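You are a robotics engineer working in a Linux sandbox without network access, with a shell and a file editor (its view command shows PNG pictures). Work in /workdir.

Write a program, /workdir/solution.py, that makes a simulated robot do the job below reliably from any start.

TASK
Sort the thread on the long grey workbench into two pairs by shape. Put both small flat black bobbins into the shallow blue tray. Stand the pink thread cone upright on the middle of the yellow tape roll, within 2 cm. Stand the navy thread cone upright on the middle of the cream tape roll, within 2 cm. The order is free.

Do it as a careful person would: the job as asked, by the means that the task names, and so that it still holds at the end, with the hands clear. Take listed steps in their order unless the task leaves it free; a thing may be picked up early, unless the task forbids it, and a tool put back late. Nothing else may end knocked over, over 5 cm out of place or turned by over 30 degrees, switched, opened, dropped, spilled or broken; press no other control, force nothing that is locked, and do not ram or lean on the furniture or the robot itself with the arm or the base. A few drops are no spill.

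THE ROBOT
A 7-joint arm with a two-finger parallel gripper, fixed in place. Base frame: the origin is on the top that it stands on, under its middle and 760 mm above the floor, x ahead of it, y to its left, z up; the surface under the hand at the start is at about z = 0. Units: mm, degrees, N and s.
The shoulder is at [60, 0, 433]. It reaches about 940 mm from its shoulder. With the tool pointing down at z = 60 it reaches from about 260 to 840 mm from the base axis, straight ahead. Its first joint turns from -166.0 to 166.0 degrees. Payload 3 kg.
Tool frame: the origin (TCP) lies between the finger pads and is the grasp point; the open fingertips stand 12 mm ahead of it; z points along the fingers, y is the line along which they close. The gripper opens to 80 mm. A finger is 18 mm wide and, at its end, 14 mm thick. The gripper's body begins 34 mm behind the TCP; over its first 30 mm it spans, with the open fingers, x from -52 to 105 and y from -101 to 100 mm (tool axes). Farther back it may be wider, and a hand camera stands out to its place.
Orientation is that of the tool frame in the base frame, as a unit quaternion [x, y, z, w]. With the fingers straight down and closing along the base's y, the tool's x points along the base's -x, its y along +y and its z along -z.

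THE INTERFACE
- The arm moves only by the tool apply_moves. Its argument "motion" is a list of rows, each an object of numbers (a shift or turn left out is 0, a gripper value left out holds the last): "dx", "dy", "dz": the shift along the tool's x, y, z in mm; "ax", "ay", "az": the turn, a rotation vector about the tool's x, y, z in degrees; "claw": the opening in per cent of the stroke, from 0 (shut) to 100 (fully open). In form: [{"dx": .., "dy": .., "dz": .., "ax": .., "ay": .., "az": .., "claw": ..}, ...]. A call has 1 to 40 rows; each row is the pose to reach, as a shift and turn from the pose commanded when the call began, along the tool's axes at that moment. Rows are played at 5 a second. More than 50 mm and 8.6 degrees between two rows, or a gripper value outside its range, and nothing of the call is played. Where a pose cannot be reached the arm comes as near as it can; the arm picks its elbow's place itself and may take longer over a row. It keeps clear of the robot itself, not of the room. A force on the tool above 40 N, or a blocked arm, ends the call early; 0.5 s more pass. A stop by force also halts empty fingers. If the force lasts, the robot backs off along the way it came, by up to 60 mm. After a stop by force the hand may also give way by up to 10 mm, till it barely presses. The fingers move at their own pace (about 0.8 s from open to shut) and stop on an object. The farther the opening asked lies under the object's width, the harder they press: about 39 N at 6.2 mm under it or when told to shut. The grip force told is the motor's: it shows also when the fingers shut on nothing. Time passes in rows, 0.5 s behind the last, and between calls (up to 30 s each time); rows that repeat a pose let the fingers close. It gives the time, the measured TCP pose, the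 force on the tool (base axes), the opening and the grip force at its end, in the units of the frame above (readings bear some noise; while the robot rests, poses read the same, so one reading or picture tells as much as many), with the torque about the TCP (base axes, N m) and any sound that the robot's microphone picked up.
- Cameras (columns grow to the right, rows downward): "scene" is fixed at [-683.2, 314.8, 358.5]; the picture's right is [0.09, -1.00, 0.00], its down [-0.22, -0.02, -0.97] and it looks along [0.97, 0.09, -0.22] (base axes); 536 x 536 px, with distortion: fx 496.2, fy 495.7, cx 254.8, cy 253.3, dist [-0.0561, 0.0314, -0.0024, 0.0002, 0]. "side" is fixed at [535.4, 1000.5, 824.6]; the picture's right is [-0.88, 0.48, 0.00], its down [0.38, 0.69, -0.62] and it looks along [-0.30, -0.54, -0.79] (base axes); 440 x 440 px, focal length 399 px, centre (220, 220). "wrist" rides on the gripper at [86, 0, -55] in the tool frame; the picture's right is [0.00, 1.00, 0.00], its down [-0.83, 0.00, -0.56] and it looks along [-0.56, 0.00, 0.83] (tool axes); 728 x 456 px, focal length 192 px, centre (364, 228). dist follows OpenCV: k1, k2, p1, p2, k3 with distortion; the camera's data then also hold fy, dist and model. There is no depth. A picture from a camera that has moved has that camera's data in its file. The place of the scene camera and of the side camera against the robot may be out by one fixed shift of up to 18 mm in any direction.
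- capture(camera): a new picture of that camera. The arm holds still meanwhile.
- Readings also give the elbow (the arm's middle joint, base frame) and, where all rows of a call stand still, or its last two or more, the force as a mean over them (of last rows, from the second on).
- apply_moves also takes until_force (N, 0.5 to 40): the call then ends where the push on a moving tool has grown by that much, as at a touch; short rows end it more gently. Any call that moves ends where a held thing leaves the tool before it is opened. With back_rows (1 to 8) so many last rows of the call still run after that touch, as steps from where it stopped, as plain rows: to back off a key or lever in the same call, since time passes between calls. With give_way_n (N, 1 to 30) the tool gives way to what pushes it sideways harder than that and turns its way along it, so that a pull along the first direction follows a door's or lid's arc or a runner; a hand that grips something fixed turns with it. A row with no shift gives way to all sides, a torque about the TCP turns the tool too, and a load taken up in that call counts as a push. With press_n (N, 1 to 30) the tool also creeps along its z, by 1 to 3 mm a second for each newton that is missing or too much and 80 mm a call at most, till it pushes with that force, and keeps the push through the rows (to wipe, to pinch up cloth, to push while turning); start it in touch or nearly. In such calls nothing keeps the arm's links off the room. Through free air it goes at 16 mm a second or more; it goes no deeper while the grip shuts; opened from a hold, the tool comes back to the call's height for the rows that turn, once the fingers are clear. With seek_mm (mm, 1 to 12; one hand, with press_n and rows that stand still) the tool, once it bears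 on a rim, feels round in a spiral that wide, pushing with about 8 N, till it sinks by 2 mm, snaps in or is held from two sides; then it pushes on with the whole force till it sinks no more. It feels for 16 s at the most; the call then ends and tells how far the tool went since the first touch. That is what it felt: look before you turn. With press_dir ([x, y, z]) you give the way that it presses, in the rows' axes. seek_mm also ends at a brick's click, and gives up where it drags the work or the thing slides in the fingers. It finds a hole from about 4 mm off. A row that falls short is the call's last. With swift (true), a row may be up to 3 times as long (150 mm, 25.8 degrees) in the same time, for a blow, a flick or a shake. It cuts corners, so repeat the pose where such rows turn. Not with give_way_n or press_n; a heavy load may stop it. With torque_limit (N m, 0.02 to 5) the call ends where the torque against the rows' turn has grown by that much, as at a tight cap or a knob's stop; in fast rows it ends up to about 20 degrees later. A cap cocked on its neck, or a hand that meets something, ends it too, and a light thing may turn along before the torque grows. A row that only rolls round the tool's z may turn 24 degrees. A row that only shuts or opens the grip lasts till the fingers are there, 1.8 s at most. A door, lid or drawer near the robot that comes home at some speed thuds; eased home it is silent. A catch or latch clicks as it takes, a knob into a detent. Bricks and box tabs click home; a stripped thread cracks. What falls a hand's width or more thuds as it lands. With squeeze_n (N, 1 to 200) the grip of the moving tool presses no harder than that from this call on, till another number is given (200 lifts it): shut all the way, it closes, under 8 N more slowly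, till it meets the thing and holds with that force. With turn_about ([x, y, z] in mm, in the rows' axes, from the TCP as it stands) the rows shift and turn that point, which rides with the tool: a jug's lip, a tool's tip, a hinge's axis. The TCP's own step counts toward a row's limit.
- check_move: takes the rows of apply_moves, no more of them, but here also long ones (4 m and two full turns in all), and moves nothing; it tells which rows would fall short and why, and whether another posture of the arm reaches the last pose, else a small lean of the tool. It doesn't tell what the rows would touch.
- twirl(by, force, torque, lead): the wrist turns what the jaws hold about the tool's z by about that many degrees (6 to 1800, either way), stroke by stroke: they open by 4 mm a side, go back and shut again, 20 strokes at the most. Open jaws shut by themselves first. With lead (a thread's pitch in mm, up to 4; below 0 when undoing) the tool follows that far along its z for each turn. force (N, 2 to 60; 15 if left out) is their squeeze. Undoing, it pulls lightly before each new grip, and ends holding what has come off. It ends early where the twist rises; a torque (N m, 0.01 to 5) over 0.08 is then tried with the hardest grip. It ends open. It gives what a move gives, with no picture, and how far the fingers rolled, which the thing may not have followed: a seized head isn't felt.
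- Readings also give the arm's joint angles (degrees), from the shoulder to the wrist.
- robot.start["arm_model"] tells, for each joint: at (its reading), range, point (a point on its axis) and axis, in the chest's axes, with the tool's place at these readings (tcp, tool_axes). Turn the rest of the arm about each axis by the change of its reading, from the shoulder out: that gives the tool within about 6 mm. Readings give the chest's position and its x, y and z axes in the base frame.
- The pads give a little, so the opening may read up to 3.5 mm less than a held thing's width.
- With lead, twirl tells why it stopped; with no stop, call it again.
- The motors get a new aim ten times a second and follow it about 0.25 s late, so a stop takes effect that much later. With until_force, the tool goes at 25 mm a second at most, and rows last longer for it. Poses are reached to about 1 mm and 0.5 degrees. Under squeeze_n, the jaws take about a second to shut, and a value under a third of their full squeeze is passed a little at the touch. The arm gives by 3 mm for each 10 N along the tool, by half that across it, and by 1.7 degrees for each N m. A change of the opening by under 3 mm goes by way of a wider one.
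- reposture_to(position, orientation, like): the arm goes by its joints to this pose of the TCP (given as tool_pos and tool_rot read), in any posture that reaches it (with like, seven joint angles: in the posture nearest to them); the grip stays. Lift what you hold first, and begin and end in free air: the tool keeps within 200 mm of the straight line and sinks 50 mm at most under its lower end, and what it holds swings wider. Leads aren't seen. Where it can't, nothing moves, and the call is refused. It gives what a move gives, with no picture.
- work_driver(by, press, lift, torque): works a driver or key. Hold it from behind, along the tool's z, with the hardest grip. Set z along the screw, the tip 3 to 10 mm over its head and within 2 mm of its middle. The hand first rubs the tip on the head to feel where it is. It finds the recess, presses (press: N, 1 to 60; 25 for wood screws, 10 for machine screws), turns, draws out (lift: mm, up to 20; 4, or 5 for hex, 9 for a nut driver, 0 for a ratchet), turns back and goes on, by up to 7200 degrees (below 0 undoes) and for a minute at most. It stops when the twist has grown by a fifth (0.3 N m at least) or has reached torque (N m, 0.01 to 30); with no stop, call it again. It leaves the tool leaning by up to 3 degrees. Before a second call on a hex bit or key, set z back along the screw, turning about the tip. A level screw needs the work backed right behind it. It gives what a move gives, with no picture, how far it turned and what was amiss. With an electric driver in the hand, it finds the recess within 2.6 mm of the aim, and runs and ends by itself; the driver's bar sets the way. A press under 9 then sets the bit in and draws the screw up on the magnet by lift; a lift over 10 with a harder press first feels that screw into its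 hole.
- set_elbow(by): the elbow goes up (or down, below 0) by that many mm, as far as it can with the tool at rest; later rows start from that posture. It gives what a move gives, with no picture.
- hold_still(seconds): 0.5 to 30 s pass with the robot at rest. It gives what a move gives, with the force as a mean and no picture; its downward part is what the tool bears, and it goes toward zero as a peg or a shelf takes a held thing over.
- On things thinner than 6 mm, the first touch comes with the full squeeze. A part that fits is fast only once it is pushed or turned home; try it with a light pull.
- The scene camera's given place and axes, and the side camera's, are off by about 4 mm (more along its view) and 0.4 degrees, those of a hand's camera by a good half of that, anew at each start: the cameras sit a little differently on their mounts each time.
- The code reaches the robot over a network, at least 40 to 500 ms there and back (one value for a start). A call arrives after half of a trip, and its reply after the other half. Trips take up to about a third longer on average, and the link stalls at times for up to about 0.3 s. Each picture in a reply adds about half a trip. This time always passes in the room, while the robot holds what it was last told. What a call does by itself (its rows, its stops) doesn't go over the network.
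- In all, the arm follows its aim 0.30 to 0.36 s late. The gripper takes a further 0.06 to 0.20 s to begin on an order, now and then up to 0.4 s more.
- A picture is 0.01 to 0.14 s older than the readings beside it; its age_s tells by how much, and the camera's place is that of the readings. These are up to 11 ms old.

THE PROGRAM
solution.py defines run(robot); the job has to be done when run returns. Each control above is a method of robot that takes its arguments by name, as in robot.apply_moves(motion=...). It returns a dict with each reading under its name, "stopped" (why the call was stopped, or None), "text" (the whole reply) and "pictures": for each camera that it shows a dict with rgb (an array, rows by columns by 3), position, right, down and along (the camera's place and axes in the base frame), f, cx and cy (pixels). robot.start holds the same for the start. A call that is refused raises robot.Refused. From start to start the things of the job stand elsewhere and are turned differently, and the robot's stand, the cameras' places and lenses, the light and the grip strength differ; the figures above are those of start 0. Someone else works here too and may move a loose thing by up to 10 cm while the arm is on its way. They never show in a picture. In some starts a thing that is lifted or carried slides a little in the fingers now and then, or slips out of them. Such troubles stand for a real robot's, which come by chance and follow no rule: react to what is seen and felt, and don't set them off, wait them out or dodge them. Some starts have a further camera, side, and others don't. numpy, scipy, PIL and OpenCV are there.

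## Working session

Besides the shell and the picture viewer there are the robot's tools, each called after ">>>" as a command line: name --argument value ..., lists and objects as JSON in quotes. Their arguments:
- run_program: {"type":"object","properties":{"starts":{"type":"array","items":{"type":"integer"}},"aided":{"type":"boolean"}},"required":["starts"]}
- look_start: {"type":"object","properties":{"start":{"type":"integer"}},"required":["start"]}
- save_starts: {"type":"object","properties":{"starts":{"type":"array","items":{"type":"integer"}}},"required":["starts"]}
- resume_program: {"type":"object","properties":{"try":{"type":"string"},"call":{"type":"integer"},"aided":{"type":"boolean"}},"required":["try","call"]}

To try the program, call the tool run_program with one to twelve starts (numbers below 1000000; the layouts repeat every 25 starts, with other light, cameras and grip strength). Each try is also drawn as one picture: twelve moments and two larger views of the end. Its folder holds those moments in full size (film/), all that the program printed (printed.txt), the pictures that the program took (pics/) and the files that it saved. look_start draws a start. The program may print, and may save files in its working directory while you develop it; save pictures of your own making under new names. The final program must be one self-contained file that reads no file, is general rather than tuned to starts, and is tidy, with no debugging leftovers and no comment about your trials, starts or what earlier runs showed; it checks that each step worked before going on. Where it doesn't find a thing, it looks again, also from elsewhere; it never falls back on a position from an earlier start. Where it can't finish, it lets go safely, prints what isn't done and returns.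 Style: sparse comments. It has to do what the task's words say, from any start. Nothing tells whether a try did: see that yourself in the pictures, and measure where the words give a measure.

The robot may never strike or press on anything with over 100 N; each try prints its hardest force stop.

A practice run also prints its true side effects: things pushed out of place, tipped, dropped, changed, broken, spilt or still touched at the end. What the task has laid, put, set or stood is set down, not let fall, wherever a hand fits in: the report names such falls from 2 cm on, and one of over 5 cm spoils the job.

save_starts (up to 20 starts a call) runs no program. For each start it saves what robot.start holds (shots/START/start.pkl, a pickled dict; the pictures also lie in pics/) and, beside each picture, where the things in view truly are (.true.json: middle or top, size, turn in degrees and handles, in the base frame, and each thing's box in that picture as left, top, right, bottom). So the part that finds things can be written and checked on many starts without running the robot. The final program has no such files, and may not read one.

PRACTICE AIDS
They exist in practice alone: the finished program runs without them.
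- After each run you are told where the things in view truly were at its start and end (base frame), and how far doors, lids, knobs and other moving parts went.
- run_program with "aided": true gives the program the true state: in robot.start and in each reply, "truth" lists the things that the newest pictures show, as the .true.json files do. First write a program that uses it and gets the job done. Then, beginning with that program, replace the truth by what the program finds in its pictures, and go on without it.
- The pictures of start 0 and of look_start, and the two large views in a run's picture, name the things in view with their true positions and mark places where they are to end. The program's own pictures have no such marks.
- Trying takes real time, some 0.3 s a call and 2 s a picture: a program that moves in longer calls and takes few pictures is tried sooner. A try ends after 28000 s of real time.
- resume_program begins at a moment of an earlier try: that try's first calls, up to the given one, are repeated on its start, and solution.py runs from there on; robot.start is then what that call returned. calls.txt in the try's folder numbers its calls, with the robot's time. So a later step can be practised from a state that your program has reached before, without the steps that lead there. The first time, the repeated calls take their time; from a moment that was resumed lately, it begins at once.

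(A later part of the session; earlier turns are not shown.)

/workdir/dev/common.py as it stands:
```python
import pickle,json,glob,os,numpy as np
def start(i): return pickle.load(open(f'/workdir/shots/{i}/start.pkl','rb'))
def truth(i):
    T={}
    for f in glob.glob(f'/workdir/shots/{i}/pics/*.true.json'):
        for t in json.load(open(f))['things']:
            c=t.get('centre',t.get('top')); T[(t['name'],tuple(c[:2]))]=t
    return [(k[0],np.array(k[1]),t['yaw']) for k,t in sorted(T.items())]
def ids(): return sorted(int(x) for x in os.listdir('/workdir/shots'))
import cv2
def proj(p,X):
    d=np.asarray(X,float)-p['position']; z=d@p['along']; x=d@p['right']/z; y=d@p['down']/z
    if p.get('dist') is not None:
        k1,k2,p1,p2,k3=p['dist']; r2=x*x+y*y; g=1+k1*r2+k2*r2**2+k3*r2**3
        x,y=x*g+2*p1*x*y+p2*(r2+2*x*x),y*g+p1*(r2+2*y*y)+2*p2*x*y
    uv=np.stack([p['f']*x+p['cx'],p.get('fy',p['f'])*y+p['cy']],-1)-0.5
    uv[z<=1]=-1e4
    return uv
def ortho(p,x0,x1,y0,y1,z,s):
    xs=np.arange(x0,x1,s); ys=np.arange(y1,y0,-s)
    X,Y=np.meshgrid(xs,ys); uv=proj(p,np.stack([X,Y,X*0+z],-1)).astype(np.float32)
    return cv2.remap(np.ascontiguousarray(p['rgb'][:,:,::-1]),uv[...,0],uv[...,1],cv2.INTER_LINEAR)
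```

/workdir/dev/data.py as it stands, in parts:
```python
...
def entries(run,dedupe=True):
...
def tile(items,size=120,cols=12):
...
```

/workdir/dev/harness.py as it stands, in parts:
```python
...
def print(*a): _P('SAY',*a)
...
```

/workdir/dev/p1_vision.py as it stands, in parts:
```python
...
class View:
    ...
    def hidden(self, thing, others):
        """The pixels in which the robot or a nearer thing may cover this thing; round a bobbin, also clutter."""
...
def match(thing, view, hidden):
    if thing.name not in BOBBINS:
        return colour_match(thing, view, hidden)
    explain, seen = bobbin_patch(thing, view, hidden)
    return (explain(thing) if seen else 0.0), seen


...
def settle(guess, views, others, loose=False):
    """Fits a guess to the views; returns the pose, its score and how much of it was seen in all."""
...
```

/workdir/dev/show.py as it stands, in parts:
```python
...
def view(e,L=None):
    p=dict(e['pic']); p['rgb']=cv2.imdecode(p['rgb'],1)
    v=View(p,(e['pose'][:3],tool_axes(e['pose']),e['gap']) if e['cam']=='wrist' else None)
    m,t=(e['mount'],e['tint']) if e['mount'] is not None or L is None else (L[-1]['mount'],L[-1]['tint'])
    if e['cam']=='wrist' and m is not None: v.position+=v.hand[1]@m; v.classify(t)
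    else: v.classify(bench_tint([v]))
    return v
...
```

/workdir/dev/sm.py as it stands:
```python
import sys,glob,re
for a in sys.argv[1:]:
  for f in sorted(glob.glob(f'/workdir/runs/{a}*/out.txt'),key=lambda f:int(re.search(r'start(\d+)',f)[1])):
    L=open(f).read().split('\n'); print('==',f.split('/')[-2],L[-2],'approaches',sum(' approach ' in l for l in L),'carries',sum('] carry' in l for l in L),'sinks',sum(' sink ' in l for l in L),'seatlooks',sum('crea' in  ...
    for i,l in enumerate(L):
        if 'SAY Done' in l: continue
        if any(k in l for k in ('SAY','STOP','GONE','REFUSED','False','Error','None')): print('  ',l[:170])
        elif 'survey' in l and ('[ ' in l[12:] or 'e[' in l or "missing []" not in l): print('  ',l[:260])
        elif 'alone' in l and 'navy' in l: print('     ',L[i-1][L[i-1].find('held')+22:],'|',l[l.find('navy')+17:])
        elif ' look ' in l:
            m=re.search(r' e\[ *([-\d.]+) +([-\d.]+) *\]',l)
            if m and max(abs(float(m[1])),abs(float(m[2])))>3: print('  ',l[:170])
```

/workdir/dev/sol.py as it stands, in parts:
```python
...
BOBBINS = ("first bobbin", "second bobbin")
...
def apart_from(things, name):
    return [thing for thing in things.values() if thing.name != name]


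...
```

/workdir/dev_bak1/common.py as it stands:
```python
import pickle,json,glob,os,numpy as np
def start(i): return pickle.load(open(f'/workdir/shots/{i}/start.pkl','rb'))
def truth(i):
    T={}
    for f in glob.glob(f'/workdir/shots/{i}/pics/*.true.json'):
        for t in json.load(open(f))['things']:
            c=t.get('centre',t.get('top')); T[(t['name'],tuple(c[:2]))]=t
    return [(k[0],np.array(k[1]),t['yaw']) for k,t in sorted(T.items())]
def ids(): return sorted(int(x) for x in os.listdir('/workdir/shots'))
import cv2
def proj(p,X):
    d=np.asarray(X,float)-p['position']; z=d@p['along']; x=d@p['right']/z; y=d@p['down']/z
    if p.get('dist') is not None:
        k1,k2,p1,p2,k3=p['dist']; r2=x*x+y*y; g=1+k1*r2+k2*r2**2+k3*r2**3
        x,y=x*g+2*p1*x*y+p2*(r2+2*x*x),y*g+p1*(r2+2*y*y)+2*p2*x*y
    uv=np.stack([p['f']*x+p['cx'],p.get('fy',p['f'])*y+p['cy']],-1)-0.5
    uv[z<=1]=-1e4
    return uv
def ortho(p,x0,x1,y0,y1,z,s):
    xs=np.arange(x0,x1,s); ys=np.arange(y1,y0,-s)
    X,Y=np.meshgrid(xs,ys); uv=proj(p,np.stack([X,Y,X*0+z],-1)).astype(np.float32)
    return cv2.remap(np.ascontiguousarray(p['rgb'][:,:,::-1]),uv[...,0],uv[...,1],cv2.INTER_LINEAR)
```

>>> run_program --starts '[26,31,32,33,34,35,36,37,39,40,45,79]' --aided true

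```text
start 26: the program ran to its end; ended at 217 s after 142 calls; force stops 0; side effects: none; picture: runs/019_start26/film.png
truly, at the start (base frame, mm): full bobbin middle [379.0, 110.0, 5.0], turned -82.0 degrees; bobbin tray top [414.0, 551.0, 2.0], turned 43.0 degrees; full bobbin middle [571.0, 361.0, 5.0], turned 99.0 degrees; pink thread cone middle [588.0, 250.0, 55.0], turned -89.0 degrees; yellow tape roll middle [281.0, 397.0, 7.0], turned 47.0 degrees; navy thread cone middle [632.0, 610.0, 55.0], turned 3.0 degrees; masking tape roll middle [667.0, 428.0, 23.0], turned -99.0 degrees
truly, at the end (base frame, mm): full bobbin middle [405.0, 564.0, 9.0], turned 56.0 degrees; bobbin tray top [415.0, 552.0, 2.0], turned 43.0 degrees; full bobbin middle [425.0, 540.0, 9.0], turned 174.0 degrees; pink thread cone middle [281.0, 398.0, 68.0], turned -52.0 degrees; yellow tape roll middle [281.0, 397.0, 7.0], turned 47.0 degrees; navy thread cone middle [667.0, 427.0, 99.0], turned -4.0 degrees; masking tape roll middle [667.0, 428.0, 23.0], turned -98.0 degrees; thread spool middle [464.0, 322.0, 22.0], turned 45.0 degrees; bobbin tray middle [415.0, 552.0, 8.0], turned 43.0 degrees

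start 31: the program ran to its end; ended at 180 s after 118 calls; force stops 0; side effects: none; picture: runs/019_start31/film.png
truly, at the start (base frame, mm): full bobbin middle [131.0, 724.0, 5.0], turned 64.0 degrees; bobbin tray top [397.0, 500.0, 2.0], turned -90.0 degrees; full bobbin middle [268.0, 216.0, 5.0], turned 1.0 degrees; pink thread cone middle [300.0, 797.0, 55.0], turned -142.0 degrees; yellow tape roll middle [281.0, 638.0, 7.0], turned 153.0 degrees; navy thread cone middle [146.0, 308.0, 55.0], turned -161.0 degrees; masking tape roll middle [407.0, 320.0, 23.0], turned -90.0 degrees; bobbin tray middle [397.0, 500.0, 8.0], turned -90.0 degrees; thread spool middle [247.0, 500.0, 22.0], turned -90.0 degrees
truly, at the end (base frame, mm): full bobbin middle [383.0, 501.0, 9.0], turned -36.0 degrees; bobbin tray top [397.0, 502.0, 2.0], turned -90.0 degrees; full bobbin middle [411.0, 501.0, 9.0], turned -22.0 degrees; pink thread cone middle [282.0, 638.0, 68.0], turned -142.0 degrees; yellow tape roll middle [281.0, 638.0, 7.0], turned 153.0 degrees; navy thread cone middle [407.0, 320.0, 99.0], turned 169.0 degrees; masking tape roll middle [407.0, 320.0, 23.0], turned -90.0 degrees; bobbin tray middle [397.0, 502.0, 8.0], turned -90.0 degrees; thread spool middle [247.0, 500.0, 22.0], turned -90.0 degrees

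start 32: the program ran to its end; ended at 180 s after 118 calls; force stops 0; side effects: none; picture: runs/019_start32/film.png
truly, at the start (base frame, mm): full bobbin middle [251.0, 400.0, 5.0], turned 57.0 degrees; bobbin tray top [469.0, 190.0, 2.0], turned 144.0 degrees; full bobbin middle [681.0, 412.0, 5.0], turned 157.0 degrees; pink thread cone middle [339.0, 103.0, 55.0], turned -130.0 degrees; yellow tape roll middle [344.0, 351.0, 7.0], turned 131.0 degrees; navy thread cone middle [592.0, 282.0, 55.0], turned 89.0 degrees; masking tape roll middle [552.0, 655.0, 23.0], turned -30.0 degrees; thread spool middle [420.0, 279.0, 22.0], turned 45.0 degrees; bobbin tray middle [469.0, 190.0, 8.0], turned 144.0 degrees
truly, at the end (base frame, mm): full bobbin middle [461.0, 178.0, 9.0], turned 26.0 degrees; bobbin tray top [470.0, 190.0, 2.0], turned 144.0 degrees; full bobbin middle [477.0, 201.0, 9.0], turned -166.0 degrees; pink thread cone middle [345.0, 352.0, 68.0], turned -110.0 degrees; yellow tape roll middle [344.0, 351.0, 7.0], turned 131.0 degrees; navy thread cone middle [552.0, 656.0, 99.0], turned 112.0 degrees; masking tape roll middle [552.0, 656.0, 23.0], turned -30.0 degrees; thread spool middle [420.0, 279.0, 22.0], turned 45.0 degrees; bobbin tray middle [470.0, 190.0, 8.0], turned 144.0 degrees

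start 33: the program ran to its end; ended at 167 s after 118 calls; force stops 0; side effects: none; picture: runs/019_start33/film.png
truly, at the start (base frame, mm): full bobbin middle [580.0, 20.0, 5.0], turned 116.0 degrees; bobbin tray top [399.0, -54.0, 2.0], turned -139.0 degrees; full bobbin middle [280.0, 206.0, 5.0], turned -82.0 degrees; pink thread cone middle [785.0, 138.0, 55.0], turned 40.0 degrees; yellow tape roll middle [826.0, -85.0, 7.0], turned -6.0 degrees; navy thread cone middle [249.0, 296.0, 55.0], turned 91.0 degrees; masking tape roll middle [494.0, 82.0, 23.0], turned -63.0 degrees; thread spool middle [500.0, 274.0, 22.0], turned 180.0 degrees
truly, at the end (base frame, mm): full bobbin middle [408.0, -66.0, 9.0], turned 65.0 degrees; bobbin tray top [399.0, -54.0, 2.0], turned -139.0 degrees; full bobbin middle [391.0, -44.0, 9.0], turned -171.0 degrees; pink thread cone middle [827.0, -85.0, 68.0], turned 32.0 degrees; yellow tape roll middle [826.0, -85.0, 7.0], turned -6.0 degrees; navy thread cone middle [494.0, 82.0, 99.0], turned 45.0 degrees; masking tape roll middle [494.0, 82.0, 23.0], turned -63.0 degrees; bobbin tray middle [399.0, -54.0, 8.0], turned -139.0 degrees

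start 34: the program ran to its end; ended at 188 s after 115 calls; force stops 0; side effects: none; picture: runs/019_start34/film.png
truly, at the start (base frame, mm): full bobbin middle [600.0, 324.0, 5.0], turned -89.0 degrees; bobbin tray top [734.0, 185.0, 2.0], turned -135.0 degrees; full bobbin middle [520.0, 272.0, 5.0], turned 77.0 degrees; pink thread cone middle [551.0, 484.0, 55.0], turned -121.0 degrees; yellow tape roll middle [759.0, 427.0, 7.0], turned 139.0 degrees; navy thread cone middle [431.0, 203.0, 55.0], turned -161.0 degrees; masking tape roll middle [566.0, 153.0, 23.0], turned -109.0 degrees
truly, at the end (base frame, mm): full bobbin middle [741.0, 177.0, 9.0], turned 103.0 degrees; bobbin tray top [735.0, 187.0, 2.0], turned -135.0 degrees; full bobbin middle [723.0, 198.0, 9.0], turned 68.0 degrees; pink thread cone middle [761.0, 429.0, 68.0], turned -128.0 degrees; yellow tape roll middle [760.0, 428.0, 7.0], turned 139.0 degrees; navy thread cone middle [566.0, 152.0, 99.0], turned -168.0 degrees; masking tape roll middle [566.0, 153.0, 23.0], turned -109.0 degrees; bobbin tray middle [735.0, 187.0, 8.0], turned -135.0 degrees; thread spool middle [628.0, 291.0, 22.0], turned -135.0 degrees

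start 35: the program ran to its end; ended at 178 s after 113 calls; force stops 0; side effects: none; picture: runs/019_start35/film.png
truly, at the start (base frame, mm): full bobbin middle [460.0, 588.0, 5.0], turned 69.0 degrees; bobbin tray top [461.0, 184.0, 2.0], turned 84.0 degrees; full bobbin middle [338.0, 426.0, 5.0], turned -146.0 degrees; pink thread cone middle [674.0, 594.0, 55.0], turned -21.0 degrees; yellow tape roll middle [735.0, 487.0, 7.0], turned 137.0 degrees; navy thread cone middle [274.0, 117.0, 55.0], turned -100.0 degrees; masking tape roll middle [366.0, 9.0, 23.0], turned -27.0 degrees; bobbin tray middle [461.0, 184.0, 8.0], turned 84.0 degrees; thread spool middle [492.0, 351.0, 22.0], turned -135.0 degrees
truly, at the end (base frame, mm): full bobbin middle [475.0, 182.0, 9.0], turned 24.0 degrees; bobbin tray top [461.0, 184.0, 2.0], turned 84.0 degrees; full bobbin middle [447.0, 185.0, 9.0], turned 156.0 degrees; pink thread cone middle [737.0, 487.0, 68.0], turned -28.0 degrees; yellow tape roll middle [736.0, 487.0, 7.0], turned 137.0 degrees; navy thread cone middle [365.0, 9.0, 99.0], turned -123.0 degrees; masking tape roll middle [366.0, 9.0, 23.0], turned -27.0 degrees; thread spool middle [492.0, 351.0, 22.0], turned -135.0 degrees; bobbin tray middle [461.0, 184.0, 8.0], turned 84.0 degrees

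start 36: the program ran to its end; ended at 338 s after 196 calls; force stops 0; side effects: none; picture: runs/019_start36/film.png
truly, at the start (base frame, mm): full bobbin middle [554.0, -145.0, 5.0], turned 79.0 degrees; bobbin tray top [500.0, -408.0, 2.0], turned 180.0 degrees; full bobbin middle [445.0, -222.0, 5.0], turned -148.0 degrees; pink thread cone middle [767.0, -181.0, 55.0], turned -12.0 degrees; yellow tape roll middle [812.0, -286.0, 7.0], turned 79.0 degrees; navy thread cone middle [421.0, -123.0, 55.0], turned -173.0 degrees; masking tape roll middle [143.0, -300.0, 23.0], turned -114.0 degrees; thread spool middle [500.0, -258.0, 22.0], turned 180.0 degrees; bobbin tray middle [500.0, -408.0, 8.0], turned 180.0 degrees
truly, at the end (base frame, mm): full bobbin middle [501.0, -423.0, 9.0], turned -8.0 degrees; bobbin tray top [500.0, -409.0, 2.0], turned 180.0 degrees; full bobbin middle [501.0, -395.0, 9.0], turned 159.0 degrees; pink thread cone middle [813.0, -287.0, 68.0], turned -71.0 degrees; yellow tape roll middle [811.0, -286.0, 7.0], turned 79.0 degrees; navy thread cone middle [143.0, -300.0, 99.0], turned 129.0 degrees; masking tape roll middle [143.0, -300.0, 23.0], turned -114.0 degrees; bobbin tray middle [500.0, -409.0, 8.0], turned 180.0 degrees; thread spool middle [500.0, -258.0, 22.0], turned 180.0 degrees

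start 37: the program ran to its end; ended at 195 s after 139 calls; force stops 0; side effects: none; picture: runs/019_start37/film.png
truly, at the start (base frame, mm): full bobbin middle [239.0, 294.0, 5.0], turned 138.0 degrees; bobbin tray top [476.0, 269.0, 2.0], turned 35.0 degrees; full bobbin middle [439.0, 9.0, 5.0], turned 19.0 degrees; pink thread cone middle [325.0, 266.0, 55.0], turned 40.0 degrees; yellow tape roll middle [262.0, 124.0, 7.0], turned -104.0 degrees; navy thread cone middle [906.0, 59.0, 55.0], turned 13.0 degrees; masking tape roll middle [747.0, 263.0, 23.0], turned 161.0 degrees; thread spool middle [501.0, 100.0, 22.0], turned 0.0 degrees; bobbin tray middle [476.0, 269.0, 8.0], turned 35.0 degrees
truly, at the end (base frame, mm): full bobbin middle [484.0, 256.0, 9.0], turned -173.0 degrees; bobbin tray top [476.0, 269.0, 2.0], turned 35.0 degrees; full bobbin middle [469.0, 281.0, 9.0], turned 159.0 degrees; pink thread cone middle [263.0, 124.0, 68.0], turned 29.0 degrees; yellow tape roll middle [262.0, 124.0, 7.0], turned -104.0 degrees; navy thread cone middle [747.0, 263.0, 99.0], turned 23.0 degrees; masking tape roll middle [747.0, 263.0, 23.0], turned 161.0 degrees; thread spool middle [501.0, 100.0, 22.0], turned 0.0 degrees; bobbin tray middle [476.0, 269.0, 8.0], turned 35.0 degrees

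start 39: the program ran to its end; ended at 169 s after 124 calls; force stops 0; side effects: none; picture: runs/019_start39/film.png
truly, at the start (base frame, mm): full bobbin middle [349.0, 175.0, 5.0], turned 74.0 degrees; bobbin tray top [404.0, 272.0, 2.0], turned -114.0 degrees; full bobbin middle [719.0, 119.0, 5.0], turned 118.0 degrees; pink thread cone middle [333.0, 91.0, 55.0], turned 100.0 degrees; yellow tape roll middle [170.0, 289.0, 7.0], turned -73.0 degrees; navy thread cone middle [745.0, 222.0, 55.0], turned -70.0 degrees; masking tape roll middle [680.0, 429.0, 23.0], turned 0.0 degrees; bobbin tray middle [404.0, 272.0, 8.0], turned -114.0 degrees; thread spool middle [500.0, 269.0, 22.0], turned 0.0 degrees
truly, at the end (base frame, mm): full bobbin middle [416.0, 265.0, 9.0], turned 172.0 degrees; bobbin tray top [404.0, 272.0, 2.0], turned -114.0 degrees; full bobbin middle [392.0, 279.0, 9.0], turned 67.0 degrees; pink thread cone middle [170.0, 290.0, 68.0], turned 152.0 degrees; yellow tape roll middle [170.0, 289.0, 7.0], turned -73.0 degrees; navy thread cone middle [680.0, 429.0, 99.0], turned -55.0 degrees; masking tape roll middle [680.0, 429.0, 23.0], turned 0.0 degrees; thread spool middle [500.0, 269.0, 22.0], turned 0.0 degrees; bobbin tray middle [404.0, 272.0, 8.0], turned -114.0 degrees

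start 40: the program ran to its end; ended at 155 s after 116 calls; force stops 0; side effects: none; picture: runs/019_start40/film.png
truly, at the start (base frame, mm): full bobbin middle [351.0, 133.0, 5.0], turned -29.0 degrees; bobbin tray top [550.0, 386.0, 2.0], turned 0.0 degrees; full bobbin middle [634.0, 62.0, 5.0], turned 154.0 degrees; pink thread cone middle [213.0, 220.0, 55.0], turned 58.0 degrees; yellow tape roll middle [370.0, 396.0, 7.0], turned 0.0 degrees; navy thread cone middle [893.0, 208.0, 55.0], turned 59.0 degrees; masking tape roll middle [768.0, 206.0, 23.0], turned -162.0 degrees; thread spool middle [550.0, 236.0, 22.0], turned 0.0 degrees; bobbin tray middle [550.0, 386.0, 8.0], turned 0.0 degrees
truly, at the end (base frame, mm): full bobbin middle [550.0, 371.0, 9.0], turned 38.0 degrees; bobbin tray top [550.0, 386.0, 2.0], turned 0.0 degrees; full bobbin middle [550.0, 399.0, 9.0], turned -122.0 degrees; pink thread cone middle [371.0, 397.0, 68.0], turned 67.0 degrees; yellow tape roll middle [370.0, 396.0, 7.0], turned 0.0 degrees; navy thread cone middle [768.0, 206.0, 99.0], turned 60.0 degrees; masking tape roll middle [768.0, 206.0, 23.0], turned -162.0 degrees; thread spool middle [550.0, 236.0, 22.0], turned 0.0 degrees; bobbin tray middle [550.0, 386.0, 8.0], turned 0.0 degrees

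start 45: the program ran to its end; ended at 189 s after 122 calls; force stops 0; side effects: none; picture: runs/019_start45/film.png
truly, at the start (base frame, mm): full bobbin middle [548.0, 294.0, 5.0], turned 172.0 degrees; bobbin tray top [653.0, 125.0, 2.0], turned -135.0 degrees; full bobbin middle [305.0, 249.0, 5.0], turned -37.0 degrees; pink thread cone middle [554.0, 436.0, 55.0], turned 19.0 degrees; yellow tape roll middle [738.0, 352.0, 7.0], turned 75.0 degrees; navy thread cone middle [451.0, 229.0, 55.0], turned 26.0 degrees; masking tape roll middle [429.0, 8.0, 23.0], turned -106.0 degrees
truly, at the end (base frame, mm): full bobbin middle [664.0, 116.0, 9.0], turned 52.0 degrees; bobbin tray top [654.0, 125.0, 2.0], turned -135.0 degrees; full bobbin middle [645.0, 135.0, 9.0], turned -119.0 degrees; pink thread cone middle [739.0, 353.0, 68.0], turned 4.0 degrees; yellow tape roll middle [738.0, 352.0, 7.0], turned 75.0 degrees; navy thread cone middle [429.0, 8.0, 99.0], turned 3.0 degrees; masking tape roll middle [429.0, 8.0, 23.0], turned -106.0 degrees; thread spool middle [547.0, 231.0, 22.0], turned -135.0 degrees; bobbin tray middle [654.0, 125.0, 8.0], turned -135.0 degrees

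start 79: the program ran to its end; ended at 192 s after 121 calls; force stops 0; side effects: none; picture: runs/019_start79/film.png
truly, at the start (base frame, mm): full bobbin middle [269.0, -147.0, 5.0], turned -86.0 degrees; bobbin tray top [555.0, -22.0, 2.0], turned 163.0 degrees; full bobbin middle [598.0, -100.0, 5.0], turned 16.0 degrees; pink thread cone middle [621.0, -257.0, 55.0], turned 132.0 degrees; yellow tape roll middle [358.0, 117.0, 7.0], turned -90.0 degrees; navy thread cone middle [899.0, -29.0, 55.0], turned -5.0 degrees; masking tape roll middle [797.0, -190.0, 23.0], turned -33.0 degrees; bobbin tray middle [555.0, -22.0, 8.0], turned 163.0 degrees
truly, at the end (base frame, mm): full bobbin middle [561.0, -10.0, 9.0], turned 35.0 degrees; bobbin tray top [556.0, -22.0, 2.0], turned 163.0 degrees; full bobbin middle [552.0, -36.0, 9.0], turned -14.0 degrees; pink thread cone middle [358.0, 117.0, 68.0], turned 170.0 degrees; yellow tape roll middle [358.0, 117.0, 7.0], turned -90.0 degrees; navy thread cone middle [796.0, -189.0, 99.0], turned -12.0 degrees; masking tape roll middle [797.0, -190.0, 23.0], turned -33.0 degrees; thread spool middle [550.0, -194.0, 22.0], turned 0.0 degrees; bobbin tray middle [556.0, -22.0, 8.0], turned 163.0 degrees
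```

```bash
cd /workdir/dev; python3 sm.py 019
```

```text
== 019_start26 [142 217s] real 327 cpu 32 approaches 5 carries 4 sinks 4 seatlooks 11
       tilt0.3 e[-0.1 -0.1] T1 gap 47.9 miss [-0.1 -0.6  0.9] true [ 0. -1.] |  tilt0.8 e[0.6 0.7]
== 019_start31 [118 180s] real 267 cpu 25 approaches 5 carries 4 sinks 4 seatlooks 2
       tilt0.4 e[-0.2 -0.3] gap 48.0 miss [ 0.1  0.5 -0.9] true [0. 1.] |  tilt0.4 e[-0.3  0.5]
== 019_start32 [118 180s] real 293 cpu 32 approaches 4 carries 4 sinks 4 seatlooks 6
       tilt0.4 e[0.4 0.6] gap 46.2 miss [-0.4  0.5  1. ] true [-1.  0.] |  tilt1.5 e[0.3 0.9]
== 019_start33 [118 167s] real 253 cpu 22 approaches 4 carries 4 sinks 4 seatlooks 4
       tilt1.1 e[0.8 0.6] gap 47.5 miss [ 0.3 -0.2 -1.1] true [0. 0.] |  tilt1.2 e[1.  0.5]
== 019_start34 [115 188s] real 308 cpu 39 approaches 4 carries 4 sinks 4 seatlooks 2
       tilt0.2 e[-0.2 -0.5] gap 47.5 miss [-0.   0.1 -1.1] true [0. 0.] |  tilt1.0 e[1.3 0.6]
== 019_start35 [113 178s] real 273 cpu 35 approaches 4 carries 4 sinks 4 seatlooks 3
       tilt0.9 e[0.4 0.3] gap 48.0 miss [-0.2 -0.2  1.1] true [-1.  0.] |  tilt0.5 e[0.9 0.5]
== 019_start36 [196 338s] real 479 cpu 66 approaches 6 carries 6 sinks 5 seatlooks 3
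   [67 112s] STOP stopped in row 9: the held thing left the tool; the commanded pose is now the measured one [800.7, -263.8, 116.6] [-0.2, -0.6, 0.0] 0.0
   [67 112s] SAY Looking again: stopped in row 9: the held thing left the tool; the commanded pose is now the measured one
   [98 176s] survey ye 2.1 | cr 0.7 | pink[ 768 -230   30] tilt83.6 e[ 1.6 -1.9] T86 | na 1.4 | tr 1.4 | sp 0.3 | se 0.7 | fi 3.2 missing [] open 2
   [120 215s] SAY Looking again: the yellow roll is no longer where it was
      01] tilt1.3 e[ 0.5 -0.4] T1 gap 45.0 miss [-0.3  0.2  1.4] true [1. 0.] | 98] tilt0.4 e[ 0.8 -0.3]
== 019_start37 [139 195s] real 294 cpu 20 approaches 5 carries 4 sinks 4 seatlooks 5
   [87 132s] STOP stopped in row 8: the held thing left the tool; the commanded pose is now the measured one [883.8, 87.8, 150.1] [-0.1, 1.7, 0.6] 0.0
   [87 132s] SAY Looking again: stopped in row 8: the held thing left the tool; the commanded pose is now the measured one
       tilt2.6 e[0.9 0.2] T1 gap 47.2 miss [-0.6 -0.1  0.5] true [ 1. -1.] |  tilt1.0 e[0.7 0. ]
== 019_start39 [124 169s] real 249 cpu 16 approaches 5 carries 4 sinks 4 seatlooks 3
       tilt0.5 e[-0.3 -0. ] gap 48.7 miss [-0.4 -0.1  0. ] true [0. 0.] |  tilt0.4 e[0.3 0.4]
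== 019_start40 [116 155s] real 238 cpu 23 approaches 4 carries 4 sinks 4 seatlooks 3
   [56 81s]   look z201  seco[550 377   9] tilt0.4 e[0.5 5.6] 
       tilt1.1 e[0.6 0.8] gap 48.2 miss [-0.4 -0.1  0.5] true [-1.  0.] |  tilt1.6 e[0.2 0.5]
== 019_start45 [122 189s] real 299 cpu 42 approaches 4 carries 4 sinks 4 seatlooks 3
   [57 94s]   look z200  seco[649 132   9] tilt0.2 e[ 3.5 -3.3] 
       tilt0.6 e[0.9 1. ] gap 48.6 miss [-0.2  0.2  0.5] true [-1. -1.] |  tilt0.8 e[0.9 0.4]
== 019_start79 [121 192s] real 284 cpu 22 approaches 4 carries 4 sinks 4 seatlooks 5
      00] tilt0.9 e[-0.3 -0.5] gap 48.0 miss [-0.4  0.4  0.2] true [-1.  1.] | 98] tilt1.3 e[ 0.5 -0.7]
```

```bash
cd /workdir/dev; grep 'crea.*held' ../runs/019_start26/out.txt | cut -c1-170; sed -n '/^\[98/,/^\[150/p' ../runs/019_start36/out.txt | cut -c1-170; cat > t_one.py <<'E'
from data import *
ims=[]
for a in sys.argv[1:]:
    run,n,name=a.split(','); e=[e for e in entries(run,False) if e['n']==int(n)][0]; v=view(e); W=e['W']
    for k in BOBBINS:
        o=apart_from(W,k); t,sc,seen=settle(W[k],[v],o); m=v.hidden(t,o); print(a,k,'%.2f %.2f'%(sc,seen),t.middle-W[k].middle,'at truth %.2f'%match(W[k],v,v.hidden(W[k],o))[0])
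        import copy; v2=copy.copy(v); v2.rgb=v.rgb*np.where(m[...,None]>0,[1.4,.6,.6],1.5); v2.rgb=np.clip(v2.rgb,0,255)
        ims.append((v2,t,'%.2f'%sc))
tile(ims,170,8)
E
python3 t_one.py 019_start40,56,s 019_start45,57,s 018_start23,146,f 018_start2,124,f
```

```text
[102 167s]   look z149  crea[667 428  22] e[-0.1 -0.4] held navy[666 428 118] tilt0.4 e[ 0.6 -0. ] T1 gap 47.9 miss [-1.7  0.6 18.7] true [-2.  0.]
[105 172s]   look z130  crea[667 428  22] e[-0.1 -0. ] held navy[668 427  98] tilt1.4 e[-0.3 -0.2] T1 gap 47.9 miss [ 1.8 -0.3 -1.3] true [ 1. -1.]
[107 173s]   look z131  crea[667 428  22] e[ 0.1 -0.3] held navy[666 426 100] tilt0.5 e[0.5 0.2] T1 gap 47.9 miss [-1.8 -1.1  0.3] true [-2. -2.]
[109 175s]   look z131  crea[667 428  22] e[-0.1 -0.3] held navy[667 427  99] tilt1.8 e[ 0.1 -0. ] T1 gap 47.9 miss [ 1.5  0.4 -0.5] true [ 0. -1.]
[111 176s]   look z130  crea[667 428  22] e[-0.2 -0.3] held navy[666 426  99] tilt0.5 e[-0.3  0.3] T1 gap 47.9 miss [-1.2 -0.9 -0.6] true [-1. -2.]
[113 178s]   look z132  crea[667 428  22] e[-0.2 -0.3] held navy[666 428 101] tilt0.3 e[ 0.2 -0.2] T1 gap 47.9 miss [-0.9  0.3  1.3] true [-1.  0.]
[115 179s]   look z131  crea[667 428  22] e[-0.3 -0.3] held navy[667 427  99] tilt1.6 e[-0.5  0.2] T1 gap 47.9 miss [ 1.9  0.4 -0.6] true [ 1. -1.]
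[117 181s]   look z131  crea[667 428  22] e[ 0.1 -0.3] held navy[666 428  99] tilt0.4 e[0.6 0. ] T1 gap 47.9 miss [-1.8  0.4 -0.3] true [-2.  0.]
[119 182s]   look z130  crea[667 428  22] e[-0.2 -0.3] held navy[668 427  98] tilt0.6 e[-0.   0.5] T1 gap 47.9 miss [ 1.5  0.2 -1.1] true [ 1. -1.]
[121 184s]   look z131  crea[667 428  22] e[-0.1 -0.1] held navy[665 427 100] tilt0.5 e[0.4 0.4] T1 gap 47.9 miss [-1.3 -0.1  0. ] true [-2. -1.]
[123 185s]   look z132  crea[667 428  22] e[-0.2 -0.3] held navy[667 427 101] tilt0.3 e[-0.1 -0.1] T1 gap 47.9 miss [-0.1 -0.6  0.9] true [ 0. -1.]
[98 176s] survey ye 2.1 | cr 0.7 | pink[ 768 -230   30] tilt83.6 e[ 1.6 -1.9] T86 | na 1.4 | tr 1.4 | sp 0.3 | se 0.7 | fi 3.2 missing [] open 2
[101 187s] approach pink cone yellow roll [ 771.1 -242.4   31.7  106.4   -7.5    8.5] roll 125 clear 13.1 [ -23   58    2   72   12   51 -136]
[102 187s]   look z148  pink[ 765 -228   30] tilt83.6 e[-0.7 -0.3] T86 
[104 192s]   look z79  pink[ 765 -229   30] tilt83.6 e[-0.7 -0.6] T86 
[106 195s]   look z32  pink[ 765 -228   30] tilt83.6 e[-1.5 -0.2] T86 
[107 198s] pick True [ 768.4 -241.3   32.2  106.4   -7.7    8.5] 48.1
[109 203s] carry [ 810.2 -287.2   82.4  105.    -2.2  -75.3] roll 126 47.5 [ 21  94 -60  64 -28  33 -58]
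[110 203s]   look z102 HIDDEN yell[ 811 -288    7] e[-0.3 -0.6] held pink[ 810 -287   87] tilt3.6 e[-0.6 -0.4] T3 gap 47.5 miss [ 1.3  3.1 18.9] true [0. 0.]
[113 206s]   look z118 HIDDEN yell[ 811 -288    7] e[-0.3 -0.6] held pink[ 830 -360  103] tilt3.3 e[ 0.2 -1. ] T3 gap 47.5 miss [ 22.  -70.3  34.1] true [ 19. -72.]
[116 210s]   look z118 HIDDEN yell[ 811 -288    7] e[-0.3 -0.6] held pink[ 739 -307  102] tilt3.6 e[-0.5 -1. ] T3 gap 47.5 miss [-70.1 -16.7  34. ] true [-72. -19.]
[117 210s] check would fall short: row 7, 8 (row 7: the arm is stretched; short by 33.0 mm and 0.0 degrees; no clear posture reaches the last pose from here)
[120 215s]   look z116 HIDDEN yell[ 811 -288    7] e[-0.3 -0.6] held pink[ 793 -216   99] tilt2.7 e[-0.3 -0.9] T3 gap 46.6 miss [-16.5  73.7  30.4] true [-18.  72.]
[120 215s] SAY Looking again: the yellow roll is no longer where it was
[123 220s] carry [ 601.  -180.1   71.7   45.     0.3  -76.6] roll 63 46.6 [ 24  80 -38  69 -13  94 -46]
[125 225s]   sink True dz -0.9
[129 231s] let_go
[133 241s] reposture [-47.5, -8.7, -4.7, 137.0, 2.4, 71.3, 7.9]
[143 251s] survey ye 1.4 | cr 0.8 | pi 1.5 | na 1.1 | tr 0.6 | sp 1.2 | fi 1.1 | se 0.4 missing [] open 2
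[145 267s] approach pink cone yellow roll [ 602.4 -180.7   82.   -16.2   -0.4   14.8] roll 2 clear 45.1 [-23  30   3 131 -11   4   6]
[146 267s]   look z149  pink[ 601 -180   54] tilt0.4 e[0.3 0.3] 
[148 272s]   look z82  pink[ 601 -180   54] tilt0.4 e[-0.1  0.2] 
[150 275s] pick True [ 600.9 -179.2   82.3  -15.9   -0.4   15.1] 48.0
019_start40,56,s first bobbin 0.45 1.00 [0.5 4.6 0. ] at truth 0.50
019_start40,56,s second bobbin 0.79 1.00 [ 0.7 -1.3  0. ] at truth 0.74
019_start45,57,s first bobbin 0.48 1.00 [ 3.5 -3.4  0. ] at truth 0.48
019_start45,57,s second bobbin 0.81 1.00 [0.5 0.5 0. ] at truth 0.79
018_start23,146,f first bobbin 0.77 1.00 [-1.  -0.1  0. ] at truth 0.74
018_start23,146,f second bobbin 0.44 1.00 [ 3.4 -5.2  0. ] at truth 0.43
018_start2,124,f first bobbin 0.78 1.00 [3.  0.7 0. ] at truth 0.71
018_start2,124,f second bobbin 0.41 1.00 [-2.   7.1  0. ] at truth 0.52
```

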